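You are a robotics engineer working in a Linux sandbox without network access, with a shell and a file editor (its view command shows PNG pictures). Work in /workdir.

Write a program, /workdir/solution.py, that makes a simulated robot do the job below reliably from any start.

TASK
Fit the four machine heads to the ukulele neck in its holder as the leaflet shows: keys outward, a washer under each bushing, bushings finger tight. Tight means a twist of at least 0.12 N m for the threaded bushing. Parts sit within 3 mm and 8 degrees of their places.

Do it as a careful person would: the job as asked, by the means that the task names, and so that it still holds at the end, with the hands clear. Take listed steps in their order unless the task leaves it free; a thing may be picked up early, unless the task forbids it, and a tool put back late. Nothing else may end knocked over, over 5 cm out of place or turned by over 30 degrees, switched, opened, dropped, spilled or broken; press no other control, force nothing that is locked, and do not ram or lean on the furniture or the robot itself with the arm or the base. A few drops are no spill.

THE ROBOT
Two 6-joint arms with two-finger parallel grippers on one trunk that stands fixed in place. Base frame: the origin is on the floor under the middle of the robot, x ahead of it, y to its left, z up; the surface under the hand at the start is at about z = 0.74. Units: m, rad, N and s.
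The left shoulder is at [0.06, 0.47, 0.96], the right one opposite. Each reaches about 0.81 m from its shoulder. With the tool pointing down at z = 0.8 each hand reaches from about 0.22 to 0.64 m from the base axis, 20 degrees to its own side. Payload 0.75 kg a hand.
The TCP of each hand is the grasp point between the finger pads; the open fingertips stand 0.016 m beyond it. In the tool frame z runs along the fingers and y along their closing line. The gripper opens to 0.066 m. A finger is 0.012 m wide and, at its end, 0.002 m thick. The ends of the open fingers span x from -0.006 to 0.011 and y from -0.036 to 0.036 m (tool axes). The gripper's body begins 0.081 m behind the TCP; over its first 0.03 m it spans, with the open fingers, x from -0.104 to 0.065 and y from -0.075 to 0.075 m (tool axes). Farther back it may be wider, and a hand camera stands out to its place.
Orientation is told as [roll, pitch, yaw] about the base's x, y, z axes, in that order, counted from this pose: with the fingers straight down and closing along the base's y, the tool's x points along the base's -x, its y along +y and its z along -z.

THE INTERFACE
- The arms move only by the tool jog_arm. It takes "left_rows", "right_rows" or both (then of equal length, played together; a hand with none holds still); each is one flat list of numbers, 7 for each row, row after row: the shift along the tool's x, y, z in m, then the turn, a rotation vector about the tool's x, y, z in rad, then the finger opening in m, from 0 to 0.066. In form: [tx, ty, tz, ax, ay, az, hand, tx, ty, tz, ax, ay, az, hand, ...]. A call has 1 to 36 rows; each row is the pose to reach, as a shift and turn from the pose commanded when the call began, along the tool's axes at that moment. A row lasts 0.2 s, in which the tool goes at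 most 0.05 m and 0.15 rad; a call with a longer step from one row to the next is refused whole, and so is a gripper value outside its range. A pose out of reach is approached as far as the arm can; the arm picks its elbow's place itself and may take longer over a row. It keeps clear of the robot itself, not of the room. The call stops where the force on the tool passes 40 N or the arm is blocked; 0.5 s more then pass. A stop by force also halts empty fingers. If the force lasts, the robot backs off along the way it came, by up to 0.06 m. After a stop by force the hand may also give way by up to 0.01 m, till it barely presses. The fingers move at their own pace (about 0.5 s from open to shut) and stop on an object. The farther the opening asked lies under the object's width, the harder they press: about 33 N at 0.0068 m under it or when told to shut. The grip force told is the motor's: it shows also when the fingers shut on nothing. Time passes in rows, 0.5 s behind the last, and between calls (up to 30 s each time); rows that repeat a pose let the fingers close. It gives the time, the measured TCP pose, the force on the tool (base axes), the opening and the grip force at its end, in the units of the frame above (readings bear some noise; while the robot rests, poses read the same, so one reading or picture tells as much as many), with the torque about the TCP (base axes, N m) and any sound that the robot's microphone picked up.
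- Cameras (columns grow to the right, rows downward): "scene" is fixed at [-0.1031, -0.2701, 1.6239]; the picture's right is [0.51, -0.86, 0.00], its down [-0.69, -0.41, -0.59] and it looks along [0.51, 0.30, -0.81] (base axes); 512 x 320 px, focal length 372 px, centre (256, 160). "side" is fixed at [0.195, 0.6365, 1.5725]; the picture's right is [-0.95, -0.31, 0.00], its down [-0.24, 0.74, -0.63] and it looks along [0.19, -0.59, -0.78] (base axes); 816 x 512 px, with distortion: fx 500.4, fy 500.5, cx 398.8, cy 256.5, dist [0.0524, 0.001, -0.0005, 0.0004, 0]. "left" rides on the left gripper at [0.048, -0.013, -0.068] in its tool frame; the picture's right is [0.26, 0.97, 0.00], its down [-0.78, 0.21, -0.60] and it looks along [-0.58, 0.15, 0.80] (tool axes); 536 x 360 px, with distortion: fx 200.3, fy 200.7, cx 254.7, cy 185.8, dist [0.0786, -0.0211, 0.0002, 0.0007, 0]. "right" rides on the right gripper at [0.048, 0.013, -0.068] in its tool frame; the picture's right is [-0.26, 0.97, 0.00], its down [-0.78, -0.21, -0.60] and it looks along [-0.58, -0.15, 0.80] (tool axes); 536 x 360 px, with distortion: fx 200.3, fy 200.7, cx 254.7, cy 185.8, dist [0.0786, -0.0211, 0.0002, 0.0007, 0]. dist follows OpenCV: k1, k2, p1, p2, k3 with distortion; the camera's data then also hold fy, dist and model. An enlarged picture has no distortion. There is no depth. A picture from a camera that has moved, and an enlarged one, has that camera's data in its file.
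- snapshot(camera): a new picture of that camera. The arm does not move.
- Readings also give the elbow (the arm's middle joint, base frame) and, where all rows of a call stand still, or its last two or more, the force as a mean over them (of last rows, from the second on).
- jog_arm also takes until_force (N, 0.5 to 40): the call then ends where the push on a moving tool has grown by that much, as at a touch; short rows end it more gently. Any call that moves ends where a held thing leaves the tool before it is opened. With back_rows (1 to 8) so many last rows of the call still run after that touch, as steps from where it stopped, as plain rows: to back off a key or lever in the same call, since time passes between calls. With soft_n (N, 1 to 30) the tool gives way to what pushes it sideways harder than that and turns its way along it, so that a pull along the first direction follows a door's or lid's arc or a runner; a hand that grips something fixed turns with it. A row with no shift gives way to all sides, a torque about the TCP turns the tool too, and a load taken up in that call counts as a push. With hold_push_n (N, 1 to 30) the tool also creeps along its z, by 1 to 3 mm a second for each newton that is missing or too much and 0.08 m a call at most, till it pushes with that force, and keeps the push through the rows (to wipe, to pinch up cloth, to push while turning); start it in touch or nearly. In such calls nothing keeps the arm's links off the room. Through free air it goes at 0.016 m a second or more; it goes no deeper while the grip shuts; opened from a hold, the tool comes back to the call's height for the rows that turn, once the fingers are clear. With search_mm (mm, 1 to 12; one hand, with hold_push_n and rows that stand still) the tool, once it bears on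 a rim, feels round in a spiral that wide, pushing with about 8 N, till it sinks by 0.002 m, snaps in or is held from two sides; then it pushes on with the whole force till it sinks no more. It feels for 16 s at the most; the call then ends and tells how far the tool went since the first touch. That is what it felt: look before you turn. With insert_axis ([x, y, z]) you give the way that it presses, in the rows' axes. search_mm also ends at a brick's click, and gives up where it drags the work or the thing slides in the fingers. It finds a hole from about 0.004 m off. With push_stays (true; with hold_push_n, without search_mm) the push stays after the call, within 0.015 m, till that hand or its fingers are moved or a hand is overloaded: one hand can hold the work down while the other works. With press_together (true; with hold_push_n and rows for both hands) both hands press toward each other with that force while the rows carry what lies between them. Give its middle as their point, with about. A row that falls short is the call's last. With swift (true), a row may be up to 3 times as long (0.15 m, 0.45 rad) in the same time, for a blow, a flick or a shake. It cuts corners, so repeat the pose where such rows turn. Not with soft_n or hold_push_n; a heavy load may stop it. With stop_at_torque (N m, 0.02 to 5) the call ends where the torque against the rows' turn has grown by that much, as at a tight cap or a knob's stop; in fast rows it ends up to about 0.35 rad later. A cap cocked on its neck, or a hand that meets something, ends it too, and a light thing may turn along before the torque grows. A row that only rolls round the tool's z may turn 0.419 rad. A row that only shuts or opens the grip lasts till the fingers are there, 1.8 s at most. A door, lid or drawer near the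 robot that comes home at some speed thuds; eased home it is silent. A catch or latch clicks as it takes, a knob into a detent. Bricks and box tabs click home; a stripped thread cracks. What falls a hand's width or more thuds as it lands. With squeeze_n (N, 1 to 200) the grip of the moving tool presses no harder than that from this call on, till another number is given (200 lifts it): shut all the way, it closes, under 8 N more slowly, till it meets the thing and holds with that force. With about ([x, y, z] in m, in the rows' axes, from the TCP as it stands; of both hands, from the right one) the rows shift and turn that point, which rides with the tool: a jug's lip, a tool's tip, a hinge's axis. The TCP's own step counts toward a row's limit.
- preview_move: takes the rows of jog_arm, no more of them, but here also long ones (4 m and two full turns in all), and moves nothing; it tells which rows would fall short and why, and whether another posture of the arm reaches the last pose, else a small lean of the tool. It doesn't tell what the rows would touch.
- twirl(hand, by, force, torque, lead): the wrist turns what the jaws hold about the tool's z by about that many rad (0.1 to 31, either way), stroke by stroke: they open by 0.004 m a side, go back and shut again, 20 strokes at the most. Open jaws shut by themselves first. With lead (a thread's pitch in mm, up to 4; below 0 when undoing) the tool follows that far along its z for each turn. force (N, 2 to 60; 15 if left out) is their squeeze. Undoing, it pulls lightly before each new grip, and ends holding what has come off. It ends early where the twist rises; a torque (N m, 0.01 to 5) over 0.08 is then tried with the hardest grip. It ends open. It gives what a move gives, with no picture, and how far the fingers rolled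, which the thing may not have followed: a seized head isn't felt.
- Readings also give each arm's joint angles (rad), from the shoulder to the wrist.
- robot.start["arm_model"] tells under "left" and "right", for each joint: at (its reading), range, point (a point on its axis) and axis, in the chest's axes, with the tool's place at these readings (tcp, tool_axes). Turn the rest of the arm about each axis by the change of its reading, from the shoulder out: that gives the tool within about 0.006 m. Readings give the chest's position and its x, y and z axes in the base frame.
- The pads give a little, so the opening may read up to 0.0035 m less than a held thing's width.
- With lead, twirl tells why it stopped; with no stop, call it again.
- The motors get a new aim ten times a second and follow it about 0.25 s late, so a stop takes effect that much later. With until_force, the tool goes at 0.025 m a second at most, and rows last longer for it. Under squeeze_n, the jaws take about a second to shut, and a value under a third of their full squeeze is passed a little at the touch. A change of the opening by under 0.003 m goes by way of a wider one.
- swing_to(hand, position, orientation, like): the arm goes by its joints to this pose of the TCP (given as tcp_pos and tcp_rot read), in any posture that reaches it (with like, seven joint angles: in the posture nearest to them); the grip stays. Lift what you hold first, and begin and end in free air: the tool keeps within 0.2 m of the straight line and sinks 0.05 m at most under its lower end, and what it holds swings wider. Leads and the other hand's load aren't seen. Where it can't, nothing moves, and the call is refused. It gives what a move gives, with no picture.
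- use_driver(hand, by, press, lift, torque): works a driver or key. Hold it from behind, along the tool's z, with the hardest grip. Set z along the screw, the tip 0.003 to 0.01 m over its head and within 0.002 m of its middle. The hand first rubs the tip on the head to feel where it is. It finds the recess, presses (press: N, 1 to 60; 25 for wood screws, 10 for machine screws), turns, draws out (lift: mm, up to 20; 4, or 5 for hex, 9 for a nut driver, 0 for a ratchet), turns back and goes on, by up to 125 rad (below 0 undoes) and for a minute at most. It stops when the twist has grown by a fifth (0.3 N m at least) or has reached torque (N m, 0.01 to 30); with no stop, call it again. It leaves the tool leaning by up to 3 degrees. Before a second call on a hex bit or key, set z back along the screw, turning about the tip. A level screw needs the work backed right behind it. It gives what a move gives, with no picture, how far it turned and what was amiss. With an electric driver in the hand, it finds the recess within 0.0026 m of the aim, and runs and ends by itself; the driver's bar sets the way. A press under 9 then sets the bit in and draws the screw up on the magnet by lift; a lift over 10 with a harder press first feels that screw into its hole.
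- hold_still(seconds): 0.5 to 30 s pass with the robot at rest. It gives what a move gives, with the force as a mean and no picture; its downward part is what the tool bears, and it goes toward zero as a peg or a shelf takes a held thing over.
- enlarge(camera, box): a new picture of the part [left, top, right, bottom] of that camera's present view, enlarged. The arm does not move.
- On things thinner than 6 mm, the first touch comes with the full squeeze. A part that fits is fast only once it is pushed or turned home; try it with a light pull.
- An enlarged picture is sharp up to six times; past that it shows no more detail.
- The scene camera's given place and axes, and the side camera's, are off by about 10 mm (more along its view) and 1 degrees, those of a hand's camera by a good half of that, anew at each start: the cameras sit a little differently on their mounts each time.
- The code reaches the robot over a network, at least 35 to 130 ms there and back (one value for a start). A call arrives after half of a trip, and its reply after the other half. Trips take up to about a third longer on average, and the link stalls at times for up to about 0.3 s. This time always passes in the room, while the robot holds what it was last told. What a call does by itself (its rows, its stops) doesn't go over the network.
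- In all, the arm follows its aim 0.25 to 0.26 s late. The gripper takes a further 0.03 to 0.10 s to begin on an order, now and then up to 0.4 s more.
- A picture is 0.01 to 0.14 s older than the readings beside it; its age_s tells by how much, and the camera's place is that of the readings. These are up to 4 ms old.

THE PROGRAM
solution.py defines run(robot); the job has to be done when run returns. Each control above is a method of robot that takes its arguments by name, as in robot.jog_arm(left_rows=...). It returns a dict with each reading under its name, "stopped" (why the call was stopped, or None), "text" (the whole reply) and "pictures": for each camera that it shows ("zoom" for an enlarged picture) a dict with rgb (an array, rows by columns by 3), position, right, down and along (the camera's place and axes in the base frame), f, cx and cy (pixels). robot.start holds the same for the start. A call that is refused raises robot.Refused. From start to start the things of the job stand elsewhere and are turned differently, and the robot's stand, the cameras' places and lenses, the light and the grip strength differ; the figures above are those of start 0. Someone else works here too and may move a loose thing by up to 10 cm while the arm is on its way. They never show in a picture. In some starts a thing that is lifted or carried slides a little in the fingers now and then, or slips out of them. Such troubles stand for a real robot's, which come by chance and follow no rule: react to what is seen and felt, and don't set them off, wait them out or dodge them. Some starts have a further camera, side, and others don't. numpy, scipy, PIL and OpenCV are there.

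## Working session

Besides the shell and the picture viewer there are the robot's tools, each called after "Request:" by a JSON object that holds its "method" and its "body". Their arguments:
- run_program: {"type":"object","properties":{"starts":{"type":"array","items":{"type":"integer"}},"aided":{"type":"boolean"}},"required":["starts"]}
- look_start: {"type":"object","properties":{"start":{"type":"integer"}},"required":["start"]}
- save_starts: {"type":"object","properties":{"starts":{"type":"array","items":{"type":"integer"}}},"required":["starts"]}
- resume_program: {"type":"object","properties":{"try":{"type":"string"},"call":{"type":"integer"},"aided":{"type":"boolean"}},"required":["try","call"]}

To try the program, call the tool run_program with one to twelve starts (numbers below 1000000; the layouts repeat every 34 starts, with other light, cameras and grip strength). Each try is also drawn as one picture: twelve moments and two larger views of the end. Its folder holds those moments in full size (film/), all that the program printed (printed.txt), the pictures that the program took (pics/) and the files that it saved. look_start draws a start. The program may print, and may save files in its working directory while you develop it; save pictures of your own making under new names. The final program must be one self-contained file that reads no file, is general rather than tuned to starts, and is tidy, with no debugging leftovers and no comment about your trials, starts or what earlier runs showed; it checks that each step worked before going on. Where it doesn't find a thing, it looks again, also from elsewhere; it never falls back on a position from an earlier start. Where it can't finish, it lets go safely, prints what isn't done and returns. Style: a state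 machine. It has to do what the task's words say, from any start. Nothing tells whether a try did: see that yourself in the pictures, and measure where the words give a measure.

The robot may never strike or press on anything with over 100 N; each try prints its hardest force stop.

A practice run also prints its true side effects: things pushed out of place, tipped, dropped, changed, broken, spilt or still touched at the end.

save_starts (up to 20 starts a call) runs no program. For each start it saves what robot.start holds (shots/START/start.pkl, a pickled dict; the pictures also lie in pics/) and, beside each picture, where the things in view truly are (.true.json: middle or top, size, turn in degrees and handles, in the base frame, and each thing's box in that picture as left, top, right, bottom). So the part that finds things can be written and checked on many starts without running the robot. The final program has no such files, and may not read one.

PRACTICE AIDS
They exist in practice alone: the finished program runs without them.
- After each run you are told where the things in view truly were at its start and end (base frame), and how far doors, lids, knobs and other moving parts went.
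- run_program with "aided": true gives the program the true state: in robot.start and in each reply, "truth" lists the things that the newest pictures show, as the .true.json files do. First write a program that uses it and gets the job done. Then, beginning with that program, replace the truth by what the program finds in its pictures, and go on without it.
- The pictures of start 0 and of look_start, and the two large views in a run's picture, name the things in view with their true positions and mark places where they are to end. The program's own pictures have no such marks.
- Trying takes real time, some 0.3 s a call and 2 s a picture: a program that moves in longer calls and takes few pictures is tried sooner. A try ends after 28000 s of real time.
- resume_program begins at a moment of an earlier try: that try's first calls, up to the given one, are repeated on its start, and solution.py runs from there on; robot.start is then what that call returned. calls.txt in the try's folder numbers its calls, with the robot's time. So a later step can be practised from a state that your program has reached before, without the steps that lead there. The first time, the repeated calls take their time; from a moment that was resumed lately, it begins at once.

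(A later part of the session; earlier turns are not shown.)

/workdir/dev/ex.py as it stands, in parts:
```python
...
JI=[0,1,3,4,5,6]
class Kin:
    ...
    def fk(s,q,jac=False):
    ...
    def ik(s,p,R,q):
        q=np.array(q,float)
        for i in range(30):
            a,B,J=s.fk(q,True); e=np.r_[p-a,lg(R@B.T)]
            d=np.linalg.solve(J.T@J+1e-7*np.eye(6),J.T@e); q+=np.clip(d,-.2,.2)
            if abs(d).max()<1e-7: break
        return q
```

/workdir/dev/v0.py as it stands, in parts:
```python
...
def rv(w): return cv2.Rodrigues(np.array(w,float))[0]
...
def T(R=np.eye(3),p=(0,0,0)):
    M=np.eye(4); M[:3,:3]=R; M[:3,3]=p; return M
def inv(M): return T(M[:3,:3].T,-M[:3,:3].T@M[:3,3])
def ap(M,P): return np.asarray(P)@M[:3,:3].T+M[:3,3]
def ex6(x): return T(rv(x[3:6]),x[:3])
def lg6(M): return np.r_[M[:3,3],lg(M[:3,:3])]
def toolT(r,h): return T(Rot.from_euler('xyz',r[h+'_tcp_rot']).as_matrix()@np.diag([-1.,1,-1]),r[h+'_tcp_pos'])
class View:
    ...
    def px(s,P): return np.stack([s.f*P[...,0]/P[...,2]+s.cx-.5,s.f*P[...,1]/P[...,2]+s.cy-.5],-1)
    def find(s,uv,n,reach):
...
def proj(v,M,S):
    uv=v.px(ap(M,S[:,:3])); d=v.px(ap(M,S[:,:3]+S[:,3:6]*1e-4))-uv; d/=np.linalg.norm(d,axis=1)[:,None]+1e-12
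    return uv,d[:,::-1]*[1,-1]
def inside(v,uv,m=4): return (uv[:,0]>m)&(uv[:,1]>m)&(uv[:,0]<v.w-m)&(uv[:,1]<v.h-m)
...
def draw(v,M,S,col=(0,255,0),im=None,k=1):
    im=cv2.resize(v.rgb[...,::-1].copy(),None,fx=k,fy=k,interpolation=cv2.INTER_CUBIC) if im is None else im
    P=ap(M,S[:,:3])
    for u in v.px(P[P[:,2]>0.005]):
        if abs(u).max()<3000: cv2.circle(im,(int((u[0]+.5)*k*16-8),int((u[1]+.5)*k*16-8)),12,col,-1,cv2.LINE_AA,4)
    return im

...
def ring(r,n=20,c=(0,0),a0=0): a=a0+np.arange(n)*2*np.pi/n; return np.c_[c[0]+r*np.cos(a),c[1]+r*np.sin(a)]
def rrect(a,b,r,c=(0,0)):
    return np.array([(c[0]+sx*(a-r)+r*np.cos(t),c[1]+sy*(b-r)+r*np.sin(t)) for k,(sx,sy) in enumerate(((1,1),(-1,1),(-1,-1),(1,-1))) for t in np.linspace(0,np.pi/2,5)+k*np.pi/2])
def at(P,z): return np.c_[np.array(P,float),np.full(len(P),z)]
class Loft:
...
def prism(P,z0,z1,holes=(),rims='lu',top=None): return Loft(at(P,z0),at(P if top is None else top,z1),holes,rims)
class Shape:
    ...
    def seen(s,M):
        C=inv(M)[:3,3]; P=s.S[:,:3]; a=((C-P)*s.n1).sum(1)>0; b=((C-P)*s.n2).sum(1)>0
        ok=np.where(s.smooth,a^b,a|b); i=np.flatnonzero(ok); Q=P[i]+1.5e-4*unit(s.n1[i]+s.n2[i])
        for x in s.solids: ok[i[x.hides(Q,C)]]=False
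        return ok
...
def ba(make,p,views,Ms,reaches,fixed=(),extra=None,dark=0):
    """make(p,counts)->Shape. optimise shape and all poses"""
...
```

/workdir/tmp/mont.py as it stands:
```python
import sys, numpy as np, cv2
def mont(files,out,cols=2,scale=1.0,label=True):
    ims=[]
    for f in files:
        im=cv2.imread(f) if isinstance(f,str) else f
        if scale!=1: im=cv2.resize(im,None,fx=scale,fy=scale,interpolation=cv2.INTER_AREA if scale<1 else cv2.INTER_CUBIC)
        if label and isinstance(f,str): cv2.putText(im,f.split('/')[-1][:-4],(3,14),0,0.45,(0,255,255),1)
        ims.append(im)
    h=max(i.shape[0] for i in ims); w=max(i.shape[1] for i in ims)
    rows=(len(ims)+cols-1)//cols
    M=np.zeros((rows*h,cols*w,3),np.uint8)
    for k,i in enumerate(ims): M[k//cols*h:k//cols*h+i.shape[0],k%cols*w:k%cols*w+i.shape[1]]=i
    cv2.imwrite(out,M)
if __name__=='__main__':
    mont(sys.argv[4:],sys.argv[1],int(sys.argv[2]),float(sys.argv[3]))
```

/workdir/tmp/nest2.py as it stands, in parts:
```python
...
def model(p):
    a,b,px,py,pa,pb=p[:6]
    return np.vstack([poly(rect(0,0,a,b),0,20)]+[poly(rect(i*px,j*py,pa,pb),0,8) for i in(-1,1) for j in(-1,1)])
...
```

```bash
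cd /workdir; mkdir -p src; cat > src/p1_geometry.py <<'EOF'
"""Fits four machine heads, the neck, four washers and four bushings together in the holder."""
import itertools

import cv2
import numpy as np

# ---------------------------------------------------------------------------------------------
# Geometry. A pose is a 4 x 4 matrix; lengths are in metres and angles in radians.
# ---------------------------------------------------------------------------------------------

MM, DEG = 1e-3, np.pi / 180
X, Y, Z = np.eye(3)


def unit(v):
    v = np.asarray(v, float)
    return v / (np.linalg.norm(v, axis=-1, keepdims=True) + 1e-12)


def norm(v):
    return np.linalg.norm(v, axis=-1)


def wrap(angle, period=2 * np.pi):
    return (angle + period / 2) % period - period / 2


def turn(vector):
    """The rotation matrix of a rotation vector."""
    return cv2.Rodrigues(np.array(vector, float))[0]


def turn_vector(R):
    """The rotation vector of a rotation matrix."""
    w = np.array([R[2, 1] - R[1, 2], R[0, 2] - R[2, 0], R[1, 0] - R[0, 1]]) / 2
    sine, cosine = np.sqrt(w @ w), (np.trace(R) - 1) / 2
    if cosine < -0.99:
        return cv2.Rodrigues(np.ascontiguousarray(R))[0].ravel()
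    return w * (np.arctan2(sine, cosine) / sine if sine > 1e-9 else 1.0)


def swing(a, b):
    """The shortest rotation that takes direction a to direction b."""
    axis = np.cross(a, b)
    return turn(unit(axis) * np.arctan2(norm(axis), np.dot(a, b)))


def pose(p=(0, 0, 0), R=np.eye(3)):
    M = np.eye(4)
    M[:3, :3], M[:3, 3] = R, p
    return M


def level(p, yaw):
    return pose(p, turn(Z * yaw))


def inverse(M):
    return pose(-M[:3, :3].T @ M[:3, 3], M[:3, :3].T)


def carry(M, points):
    return np.asarray(points) @ M[:3, :3].T + M[:3, 3]


def nudge(x):
    """The pose of six numbers: a shift and a rotation vector."""
    return pose(x[:3], turn(x[3:]))


def six(M):
    return np.concatenate([M[:3, 3], turn_vector(M[:3, :3])])


def shifted(M, by):
    return pose(M[:3, 3] + by, M[:3, :3])


def turned(M, R, about):
    return pose(about + R @ (M[:3, 3] - about), R @ M[:3, :3])


def heading(v):
    return np.arctan2(v[1], v[0])


def lean(M):
    """The angle between a pose's z axis and the vertical."""
    return np.arccos(np.clip(M[2, 2], -1, 1))


EOF
cat > src/p4_arm.py <<'EOF'
# ---------------------------------------------------------------------------------------------
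# Arms
# ---------------------------------------------------------------------------------------------

JOINTS = [0, 1, 3, 4, 5, 6]
DOWN = np.diag([-1.0, 1.0, -1.0])
WIDE = 0.066
REACH = 0.594
# How far a joint's command leads the joint while that moves up, and while it moves down.
LEAD_UP = np.array([1.5, 9.0, 9.0, 3.0, 4.5, 3.0]) * 1e-3
LEAD_DOWN = -np.array([1.5, 21.0, 9.0, 3.0, 5.5, 3.0]) * 1e-3


def attitude(yaw, tilt=0.0):
    """The tool's axes with the closing line level and the fingers tilted away from the camera."""
    return turn(Z * yaw) @ turn(-Y * tilt) @ DOWN


class Chain:
    """The kinematics of one arm, from the robot's arm model."""

    def __init__(self, model, chest):
        self.zero = np.array(model["at"])[JOINTS]
        self.points = carry(chest, np.array(model["point"])[JOINTS])
        self.axes = unit(np.array(model["axis"])[JOINTS]) @ chest[:3, :3].T
        u, _, v = np.linalg.svd(np.array(model["tool_axes"]).T)
        self.tool = chest @ pose(model["tcp"], u @ v)
        self.skew = np.array([np.cross(np.eye(3), axis) for axis in self.axes])
        self.shoulder = self.points[1]
        self.hand = norm(self.tool[:3, 3] - self.points[4])

    def forward(self, q):
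        """The tool's pose, and its Jacobian in base axes."""
        angle = (q - self.zero)[:, None, None]
        links = np.tile(np.eye(4), (6, 1, 1))
        links[:, :3, :3] += np.sin(angle) * self.skew + (1 - np.cos(angle)) * self.skew @ self.skew
        links[:, :3, 3] = self.points - np.einsum("nij,nj->ni", links[:, :3, :3], self.points)
        for i in range(1, 6):
            links[i] = links[i - 1] @ links[i]
        M = links[5] @ self.tool
        axes = np.einsum("nij,nj->ni", links[:, :3, :3], self.axes)
        points = np.einsum("nij,nj->ni", links[:, :3, :3], self.points) + links[:, :3, 3]
        return M, np.hstack([np.cross(axes, M[:3, 3] - points), axes]).T

    def error(self, q, goal):
        M, J = self.forward(q)
        return np.r_[goal[:3, 3] - M[:3, 3], turn_vector(goal[:3, :3] @ M[:3, :3].T)], J

    def solve(self, goal, q):
        for _ in range(20):
            error, J = self.error(q, goal)
            step = np.linalg.solve(J.T @ J + 1e-6 * np.eye(6), J.T @ error)
            q = q + step * min(1.0, 0.3 / (abs(step).max() + 1e-9))
            q[2] = max(q[2], 0.3)
            if abs(step).max() < 1e-4:
                break
        return q


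class Arm:
    """One arm, driven in true poses: it makes up for its calibration and its joints' friction.

    The calibration holds six joint offsets, four sags under gravity and the camera's mount.
    """

    SPREAD = np.r_[np.array([1, 1, 1, 3, 3, 3]) * DEG, [1 * DEG] * 4, [6 * MM] * 3, [0.6 * DEG] * 3]

    def __init__(self, robot, side):
        start = robot.start
        self.robot, self.side = robot, side
        self.sign = 1 if side == "left" else -1
        chest = pose(start["chest position"], np.array(start["chest axes"]).T)
        self.chain = Chain(start["arm_model"][side], chest)
        self.calibration = np.zeros(16)
        self.read(start)
        self.command, self.opening = self.q.copy(), min(self.gap, WIDE)
        self.lens = start["pictures"][side]
        self.mount = inverse(self.chain.forward(self.q)[0]) @ camera_pose(self.lens)

    def read(self, reply):
        roll, pitch, yaw = reply[self.side + "_tcp_rot"]
        R = turn(Z * yaw) @ turn(Y * pitch) @ turn(X * roll) @ DOWN
        q = np.array(reply[self.side + "_joint angles"])[JOINTS]
        error, J = self.chain.error(q, pose(reply[self.side + "_tcp_pos"], R))
        weighted = J.T * np.array([100, 100, 100, 1, 1, 1])
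        self.q = q + np.linalg.solve(weighted @ J + 0.5 * np.eye(6), weighted @ error)
        self.gap = reply[self.side + "_finger_gap"]

    def bend(self, q, calibration):
        """What the links' true angles have beyond the readings q."""
        levers = self.chain.forward(q)[1][2, 1:5]
        return calibration[:6] + np.r_[0, calibration[6:10] * levers, 0]

    def tool_at(self, q, calibration):
        return self.chain.forward(q + self.bend(q, calibration))[0]

    def camera_at(self, q, calibration):
        return self.tool_at(q, calibration) @ self.mount @ nudge(calibration[10:])

    @property
    def tool(self):
        return self.tool_at(self.q, self.calibration)

    @property
    def eye(self):
        """The camera's pose in the tool frame."""
        return self.mount @ nudge(self.calibration[10:])

    def joints_for(self, goal, near):
        bend = self.bend(near, self.calibration)
        links = self.chain.solve(goal, near + bend)
        return links - self.bend(links - bend, self.calibration)

    def wrist(self, tool):
        """The wrist's middle, from the shoulder."""
        return tool[..., :3, 3] - self.chain.hand * tool[..., :3, 2] - self.chain.shoulder

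    def twist(self, tool):
        """The tool's yaw about its own axis, counted from the arm's bearing."""
        upright = swing(tool[:3, 2], -Z) @ tool[:3, :3]
        return wrap(heading(-upright[:, 0]) - heading(self.wrist(tool)))

    def reaches(self, tools, margin=0.0):
        """Which of these tool poses the arm takes well away from its limits."""
        wrist = self.wrist(tools)
        span = norm(wrist)
        out = unit(wrist * [1, 1, 0])
        slope = np.arcsin(wrist[..., 2] / span) - np.arccos(np.minimum(span / 0.606, 1))
        forearm = out * np.cos(slope)[..., None] + Z * np.sin(slope)[..., None]
        across = np.cross(Z, out)
        under = np.cross(across, forearm)
        fingers = tools[..., :3, 2]
        bent = (fingers * under).sum(-1)
        rolled = np.arctan2((fingers * across).sum(-1), bent)
        pitch_axis = unit(np.cross(forearm, fingers))
        return ((span < REACH - margin) & (span > 0.2) & (bent > 0.25) & (abs(rolled) < 1.1)
                & ((fingers * forearm).sum(-1) > -0.45)
                & ((tools[..., :3, 1] * pitch_axis).sum(-1) > np.cos(2.8 - 20 * margin)))

    def call(self, control, **options):
        reply = getattr(self.robot, control)(**options)
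        self.read(reply)
        return reply

    def drive(self, joints, openings=None, touching=False, **options):
        """Runs through a list of joint readings; returns why it was stopped, or None."""
        if openings is None:
            openings = [self.opening] * len(joints)
        lead, before, aims = self.command - self.q, self.q, []
        for q in joints:
            lead = np.where(q - before > 2e-4, LEAD_UP, np.where(q - before < -2e-4, LEAD_DOWN, lead))
            before = np.where(abs(q - before) > 2e-4, q, before)
            aims.append(before + lead)
        stopped = self.send(aims, openings, **options)
        if not touching:
            self.command = self.q + np.clip(self.command - self.q, LEAD_DOWN - 3e-3, LEAD_UP + 3e-3)
        return stopped

    def send(self, aims, openings, **options):
        """Sends a list of joint commands as they are."""
        for first in range(0, len(aims), 36):
            origin = inverse(self.chain.forward(self.command)[0])
            rows = []
            for aim, opening in zip(aims[first:first + 36], openings[first:first + 36]):
                rows += [*six(origin @ self.chain.forward(aim)[0]), opening]
            reply = self.call("jog_arm", **{self.side + "_rows": [float(v) for v in rows]}, **options)
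            self.command, self.opening = aim, opening
            if reply["stopped"]:
                self.command = self.q.copy()
                return reply["stopped"]
        return None

    def line(self, a, b, pace):
        """Poses from a to b, with the wrist in reach and the last joint away from its ends."""
        twists = self.twist(a), self.twist(b)
        spin = twists[1] + heading(self.wrist(b)) - twists[0] - heading(self.wrist(a))
        swung = norm(b[:3, 2] - a[:3, 2])
        steps = int(np.ceil(max(norm(b[:3, 3] - a[:3, 3]) / pace, np.hypot(spin, swung) / 0.115, 1)))
        upright = swing(a[:3, 2], -Z) @ a[:3, :3]
        for t in np.arange(1, steps) / steps:
            R = swing(-Z, unit(a[:3, 2] * (1 - t) + b[:3, 2] * t)) @ turn(Z * spin * t) @ upright
            M = pose(a[:3, 3] * (1 - t) + b[:3, 3] * t, R)
            wrist = self.wrist(M)
            yield shifted(M, -unit(wrist * [1, 1, 0]) * max(0.0, norm(wrist) - 0.6))
        yield b

    def path(self, goals, pace):
        joints, here = [self.q], self.tool
        for goal in goals:
            for M in self.line(here, goal, pace):
                joints.append(self.joints_for(M, joints[-1]))
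            here = goal
        return joints[1:]

    def move(self, *goals, pace=0.03, opening=None, touching=False, **options):
        joints = self.path(goals, pace)
        joints.append(joints[-1])
        openings = [self.opening if opening is None else opening] * len(joints)
        return self.drive(joints, openings, touching, **options)

    def settle(self, goal, point=(0, 0, 0), within=0.3 * MM, height=1.0 * MM, tries=6):
        """Corrects the pose until a point of the tool frame is where the goal has it."""
        stiff = np.diag([0.05, 0.5, 0.3, 0.01, 0.01, 0.001]) ** 2
        for _ in range(tries):
            tool = self.tool
            miss = carry(goal, point) - carry(tool, point)
            twist = turn_vector(goal[:3, :3] @ tool[:3, :3].T)
            if norm(miss[:2]) < within and abs(miss[2]) < height and norm(twist) < 0.8 * DEG:
                return True
            J = self.chain.forward(self.q + self.calibration[:6])[1]
            J[:3] += np.cross(J[3:].T, tool[:3, :3] @ point).T
            lift = 1.0 if abs(miss[2]) > 0.7 * height else 0.1
            weighted = J.T * np.array([1, 1, lift, 0.03, 0.03, 0.05]) ** 2
            step = np.linalg.solve(weighted @ J + 0.01 * stiff, weighted @ np.r_[miss, twist])
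            self.drive([self.q + step] * 2)
        return False

    def grip(self, opening, **options):
        """Sets the fingers and waits for them."""
        return self.send([self.command] * 2, [opening] * 2, **options)

    def pixel(self, points):
        """Where points of the base frame lie in the camera's plain picture."""
        P = carry(inverse(self.tool @ self.eye), points)
        ray = P[..., :2] / np.maximum(P[..., 2:], 0.01)
        stretch = 1 + self.lens.get("dist", [0])[0] * np.minimum((ray ** 2).sum(-1, keepdims=True), 1)
        return self.lens["f"] * ray * stretch + [self.lens["cx"], self.lens["cy"]]

    def look(self, points=None):
        """A picture, enlarged round these points if there are any."""
        size = np.array(self.lens["rgb"].shape[1::-1], float)
        low, high = np.zeros(2), size
        if points is not None:
            pixels = np.clip(self.pixel(points), 0, size)
            half = size / 2 * np.clip((np.ptp(pixels, axis=0) / size).max(), 1 / 6, 1)
            middle = np.clip((pixels.min(0) + pixels.max(0)) / 2, half, size - half)
            low, high = middle - half, middle + half
        reply = self.robot.enlarge(camera=self.side, box=[int(round(v)) for v in (*low, *high)])
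        picture = reply["pictures"]["zoom"]
        read = camera_pose(picture) @ inverse(self.mount)
        self.q = self.q + self.drift(read)
        return View(picture, self.tool @ self.eye, self)
EOF
python3 - <<'EOF'
import json
for f in ['003','006']:
    print(open(f'/workdir/runs/006_start0/pics/{f}_zoom.json').read())
EOF
```

```text
{"position": [0.3518, 0.0597, 0.955], "right": [0.1601, 0.9773, -0.1389], "down": [0.7921, -0.0433, 0.6088], "along": [0.589, -0.2076, -0.781], "f": 613.6, "cx": 255.5, "cy": 256.4, "age_s": 0.046}
{"position": [0.4248, 0.0631, 0.8571], "right": [0.2544, 0.9624, -0.0953], "down": [0.5158, -0.0517, 0.8551], "along": [0.818, -0.2668, -0.5096], "f": 251.1, "cx": 305.9, "cy": 221.6, "age_s": 0.027}
```

```bash
cd /workdir; python3 - <<'EOF'
s=open('src/p4_arm.py').read()
s=s.replace('''        q = np.array(reply[self.side + "_joint angles"])[JOINTS]
        error, J = self.chain.error(q, pose(reply[self.side + "_tcp_pos"], R))
        weighted = J.T * np.array([100, 100, 100, 1, 1, 1])
        self.q = q + np.linalg.solve(weighted @ J + 0.5 * np.eye(6), weighted @ error)
        self.gap = reply[self.side + "_finger_gap"]
''','''        self.q = np.array(reply[self.side + "_joint angles"])[JOINTS]
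        self.gap = reply[self.side + "_finger_gap"]
        self.refine(pose(reply[self.side + "_tcp_pos"], R))

    def refine(self, tool):
        """Sharpens the joint readings by a reading of the tool's pose."""
        error, J = self.chain.error(self.q, tool)
        weighted = J.T * np.array([100, 100, 100, 1, 1, 1])
        self.q = self.q + np.linalg.solve(weighted @ J + 0.2 * np.eye(6), weighted @ error)
''')
s=s.replace('''        read = camera_pose(picture) @ inverse(self.mount)
        self.q = self.q + self.drift(read)
''','''        self.refine(camera_pose(picture) @ inverse(self.mount))
''')
open('src/p4_arm.py','w').write(s)
EOF
cat > tmp/cal0.py <<'EOF'
import sys; sys.path[:0]=['/workdir/dev','/workdir/tmp']
from v0 import *
from ex import Kin,JI
from scipy.optimize import least_squares
def calib(s,h):
    model,R=pickle.load(open('tmp/nestposes.pkl','rb'))[s]; K=Kin(model[h]); rows=[]
    for c,r,Tc,M,n,cmd in R:
        if c!=h or n<230: continue
        Tt=toolT(r,h); rows.append((K.ik(Tt[:3,3],Tt[:3,:3],np.array(r[h+'_joint angles'])[JI]),Tt,inv(Tt)@Tc,M))
    X0=rows[0][2]
    def res(x):
        W=T(rv([0,0,x[3]]),x[:3]); X=X0@ex6(x[4:10]); o=[]
        for q,Tt,_,M in rows:
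            p,Rr=K.fk(q+x[10:16]); E=lg6(inv(W)@T(Rr,p)@X@M); o.append(np.r_[E[:3]*1000,np.degrees(E[3:])*2])
        return np.r_[np.ravel(o),x[4:7]/0.01,x[7:10]/0.02,x[10:]/0.2,(x[:2]-[0.460,0.020])*300]
    x=least_squares(res,np.r_[0.46,0.02,0.764,-np.pi/2,np.zeros(12)],loss='soft_l1',x_scale=0.01,max_nfev=15).x
    print(h,x[:3]*1000,np.degrees(x[3]),x[4:7]*1000,np.degrees(x[7:]))
    return K,X0,x
out={}
C={h:calib(0,h) for h in ('left','right')}
L=pickle.load(open('runs/007_start0/log.pkl','rb'))['log']
for l in L:
    if 'pic' not in l: continue
    h=l['cam']; K,X0,x=C[h]; v=View(l['pic']); Tt=v.T@inv(X0); q=K.ik(Tt[:3,3],Tt[:3,:3],np.array(l['r'][h+'_joint angles'])[JI]); p,R=K.fk(q+x[10:16])
    out.setdefault(l['tag'],[]).append((l['pic'],T(R,p)@X0@ex6(x[4:10]),T(R,p),l['r'][h+'_finger_gap'],h))
pickle.dump(out,open('tmp/views7.pkl','wb'))
EOF
export OMP_NUM_THREADS=1; python3 tmp/cal0.py
cat > tmp/head.py <<'EOF'
import sys; sys.path[:0]=['/workdir/dev','/workdir/tmp']
from v0 import *
from mont import mont
D=pickle.load(open('tmp/views7.pkl','rb'))['head'][:6]
V=[View(d[0]) for d in D]
def tri(obs):
    A=0;b=0
    for k,(u,w) in obs.items():
        v=V[k]; u-=536*(k%3); w-=357*(k//3); d=D[k][1][:3,:3]@unit([(u-v.cx)/v.f,(w-v.cy)/v.f,1]); Q=np.eye(3)-np.outer(d,d); A=A+Q; b=b+Q@D[k][1][:3,3]
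    return np.linalg.solve(A,b)
top=tri({0:(328,157),1:(792,117),2:(1405,274),3:(365,609),4:(820,552),5:(1396,627)}); print(top*1000)
key=tri({0:(203,250),2:(1225,146),3:(203,555),5:(1205,458)}); print((key-top)*1000)
yaw=np.arctan2(*(key-top)[1::-1]); W=T(rv([0,0,yaw]),top-[0,0,.05]); print(np.degrees(yaw))
Rx=lambda P:P[:,[2,0,1]]
def make(p,cnt):
    a,b,r,hb,rc,hc,rp,hp,rk,hk,rt,rs,zs,zk0,zk1,k0,w0,k1,w1,k2,w2,k3,w3=p/1000
    key=[(k0,-w0),(k1,-w1),(k2,-w2),(k3,-w3),(k3,w3),(k2,w2),(k1,w1),(k0,w0)]
    return Shape([prism(rrect(a,b,r),0,hb),prism(ring(rc),hb,hc,rims='u'),prism(ring(rp),hc,hp,rims=''),prism(ring(rk),hk-.001,hk,rims=''),prism(ring(rk),hk,.05,top=ring(rt),rims='u'),
      Loft(Rx(at(ring(rs,16,(0,zs)),a)),Rx(at(ring(rs,16,(0,zs)),k0)),rims=''),prism(key,zk0,zk1)],0.0015,cnt)
p=[12,15,5,17,5.8,23,4.5,40,4.5,48,3.2,2.1,9.5,7,12,27,3.5,36,11,42,10.5,46,4]
Ms=[inv(d[1])@W for d in D]
p,Ms,sh=ba(make,p,V,Ms,[8,8,6,6,5,4,4,3,3,3,2,2,2],fixed=[7,9],extra=1e7)
print(dict(zip('a,b,r,hb,rc,hc,rp,hp,rk,hk,rt,rs,zs,zk0,zk1,k0,w0,k1,w1,k2,w2,k3,w3'.split(','),np.round(p,2).tolist())))
print([(d[1]@M)[:3,3]*1000 for d,M in zip(D,Ms)])
mont([draw(v,M,sh.S[sh.seen(M)]) for v,M in list(zip(V,Ms))[:6]],'tmp/m.png',3,1)
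EOF
python3 tmp/head.py
```

```text
left [458.08  22.27 764.38] -89.76770334977785 [-2.16  0.11  9.35] [ 0.15 -0.39 -0.24  0.07  0.04 -0.2  -1.05 -0.03 -0.85]
right [457.19  15.76 764.92] -90.69502222145567 [ 6.72 -0.08  7.81] [-0.47  0.17  0.05 -1.01  0.07 -0.26  0.61  1.69  1.62]
[ 453.89 -109.58  790.62]
[ 32.21 -18.37 -38.24]
-29.698652705363333
good 820 of 1349
{'a': 11.59, 'b': 14.64, 'r': 3.93, 'hb': 15.85, 'rc': 5.87, 'hc': 23.62, 'rp': 5.07, 'hp': 40.0, 'rk': 5.06, 'hk': 48.0, 'rt': 3.87, 'rs': 1.73, 'zs': 9.12, 'zk0': 8.58, 'zk1': 12.3, 'k0': 26.81, 'w0': 3.57, 'k1': 36.0, 'w1': 11.42, 'k2': 43.36, 'w2': 10.29, 'k3': 45.85, 'w3': 6.12}
[array([ 454.28, -108.91,  745.68]), array([ 455.27, -110.18,  740.24]), array([ 452.99, -109.72,  739.61]), array([ 454.06, -109.04,  740.82]), array([ 454.5 , -109.02,  741.99]), array([ 452.35, -110.32,  740.89])]
```

View /workdir/tmp/m.png

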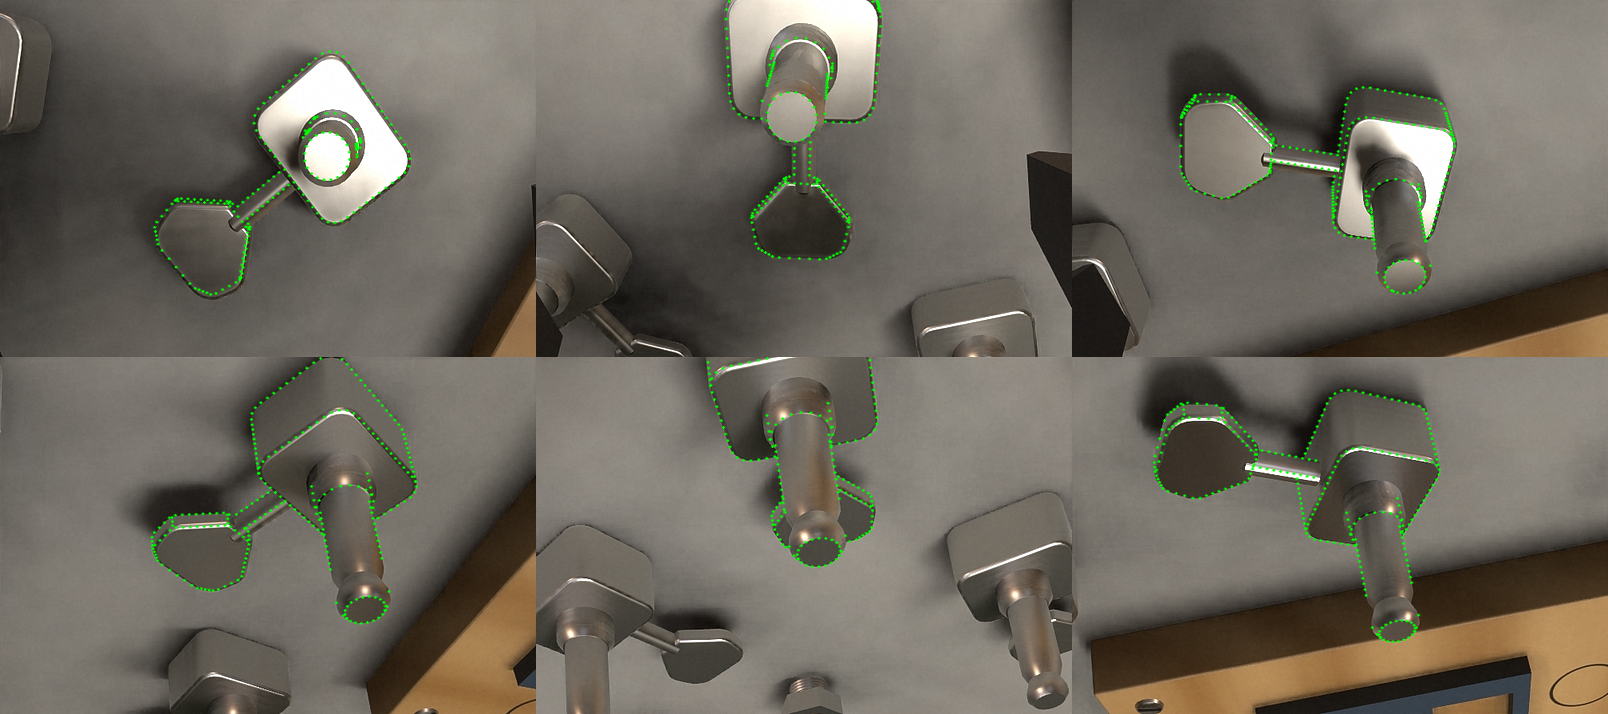

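```bash
cd /workdir; cat > tmp/f1.py <<'EOF'
import sys; sys.path[:0]=['/workdir/dev','/workdir/tmp']
from v0 import *
from mont import mont
D=pickle.load(open('tmp/views7.pkl','rb'))['fing']
ims=[]
for k in (0,4,8,1,5,9,12,16,20):
    d=D[k]; v=View(d[0]); im=((v.rgb[...,::-1]/255.)**0.55*255).astype(np.uint8).copy(); M=inv(d[1])@d[2]; g=d[3]/2
    for s in(-1,1):
        for P,c in (([0.006,s*g,0.016],(0,0,255)),([-0.006,s*g,0.016],(255,0,0)),([0,s*g,0],(0,255,0))):
            cv2.circle(im,tuple(np.round(v.px(ap(M,P))).astype(int).tolist()),2,c,-1)
    cv2.putText(im,'%d %s %.4f'%(k,d[4],d[3]),(5,15),0,0.5,(0,255,255)); ims.append(im)
mont(ims,'tmp/m.png',3,1)
EOF
python3 tmp/f1.py
```

```text
(no output)
```

View /workdir/tmp/m.png

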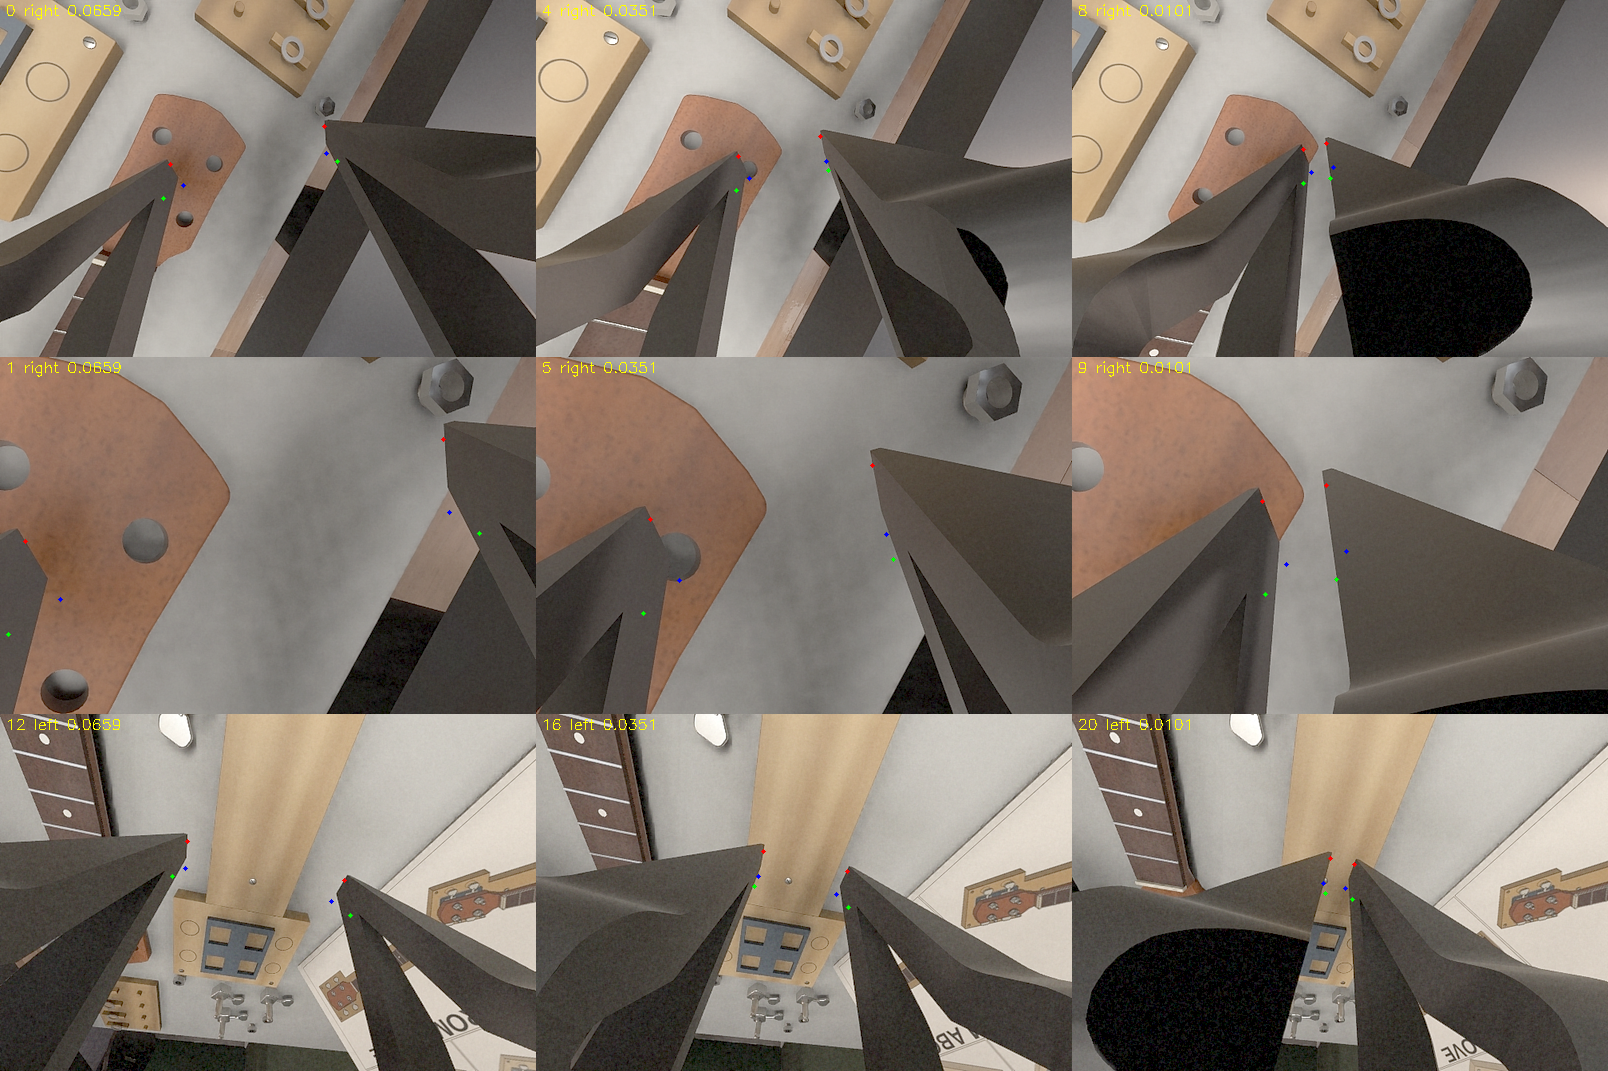

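```bash
cd /workdir; export OMP_NUM_THREADS=1; cat > tmp/f2.py <<'EOF'
import sys; sys.path[:0]=['/workdir/dev','/workdir/tmp']
from v0 import *
from mont import mont
D=pickle.load(open('tmp/views7.pkl','rb'))['fing']
def tri(obs):
    A=0;b=0
    for k,s,u,w in obs:
        d=D[k]; v=View(d[0]); C=inv(d[2])@d[1]; r=C[:3,:3]@unit([(u-v.cx)/v.f,(w-v.cy)/v.f,1]); Q=np.eye(3)-np.outer(r,r); A=A+Q; b=b+Q@(C[:3,3]-[0,s*d[3]/2,0])
    return np.linalg.solve(A,b)*1000
print(tri([(1,-1,17,172),(5,-1,110,151),(9,-1,186,131),(1,1,444,67),(5,1,335,94),(9,1,251,114)]))
print(tri([(1,-1,47,221),(5,-1,131,200),(9,-1,207,182),(1,1,448,130),(5,1,344,155)]))
# finger shape
def finger(p,s,g):
    x0,x1,zt,t,x2,x3,t2,y0,y1=p/1000
    def r(a,b,c,d,z):
        c,d=sorted((s*(g/2+c),s*(g/2+d))); return at([(a,c),(b,c),(b,d),(a,d)],z)
    return Loft(r(x2,x3,y1,t2,-0.015),r(x0,x1,y0,t,zt))
from scipy.optimize import least_squares
for h,ks in (('right',[1,3,5,7,2,4]),('left',[13,15,17,19,14,16])):
    p=np.array([-3,8,16,1.5,-13,18,10,0,0.]); x=np.zeros(2)
    V=[View(D[k][0]) for k in ks]
    for reach in (10,8,6,4,3,2,2):
        obs=[]
        for k,v in zip(ks,V):
            M=inv(D[k][1])@D[k][2]; mk=lambda p,g=D[k][3]:[finger(p,s,g) for s in(-1,1)]
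            sh=Shape(mk(p),0.001); C=inv(M)[:3,3]; P=sh.S[:,:3]
            ok=sh.seen(M)&((((C-P)*sh.n1).sum(1)>0)^(((C-P)*sh.n2).sum(1)>0))&(P[:,2]>-0.012); uv,n=proj(v,M,sh.S); ok&=inside(v,uv)
            off,st=v.find(uv[ok],n[ok],reach); obs.append((v,M,mk,sh.counts,ok,n[ok],(uv[ok]*n[ok]).sum(1)+off,st>0.04))
        f=lambda z:np.r_[np.concatenate([((v.px(ap(M@T(rv([0,0,z[10]/1000]),[0,z[9]/1000,0]),Shape(mk(z[:9]),1,c).S[ok,:3]))*n).sum(1)-t)*w for v,M,mk,c,ok,n,t,w in obs]),(z[:9]-p)*0.3]
        o=least_squares(f,np.r_[p,x],loss='cauchy',f_scale=reach/3,max_nfev=4); p,x=o.x[:9],o.x[9:]
    print(h,p,x,np.mean(abs(o.fun)<0.7))
    if h=='right': ims=[]
    for (v,M,mk,c,ok,n,t,w) in obs[::2]: ims.append(draw(v,M@T(rv([0,0,x[1]/1000]),[0,x[0]/1000,0]),Shape(mk(p),1,c).S[ok]))
mont(ims,'tmp/m.png',3,1)
EOF
python3 tmp/f2.py
```

```text
[ 8.41  0.17 15.74]
[-1.33 -0.05 15.9 ]
right [ -1.5    8.47  15.81   1.68 -12.33  14.57  15.44  -0.08   2.87] [0.09 2.38] 0.9715762273901809
left [ -1.33   8.66  16.17   1.69 -12.13  14.78  15.76  -0.09   2.89] [-0.15  2.63] 0.9831168831168832
```

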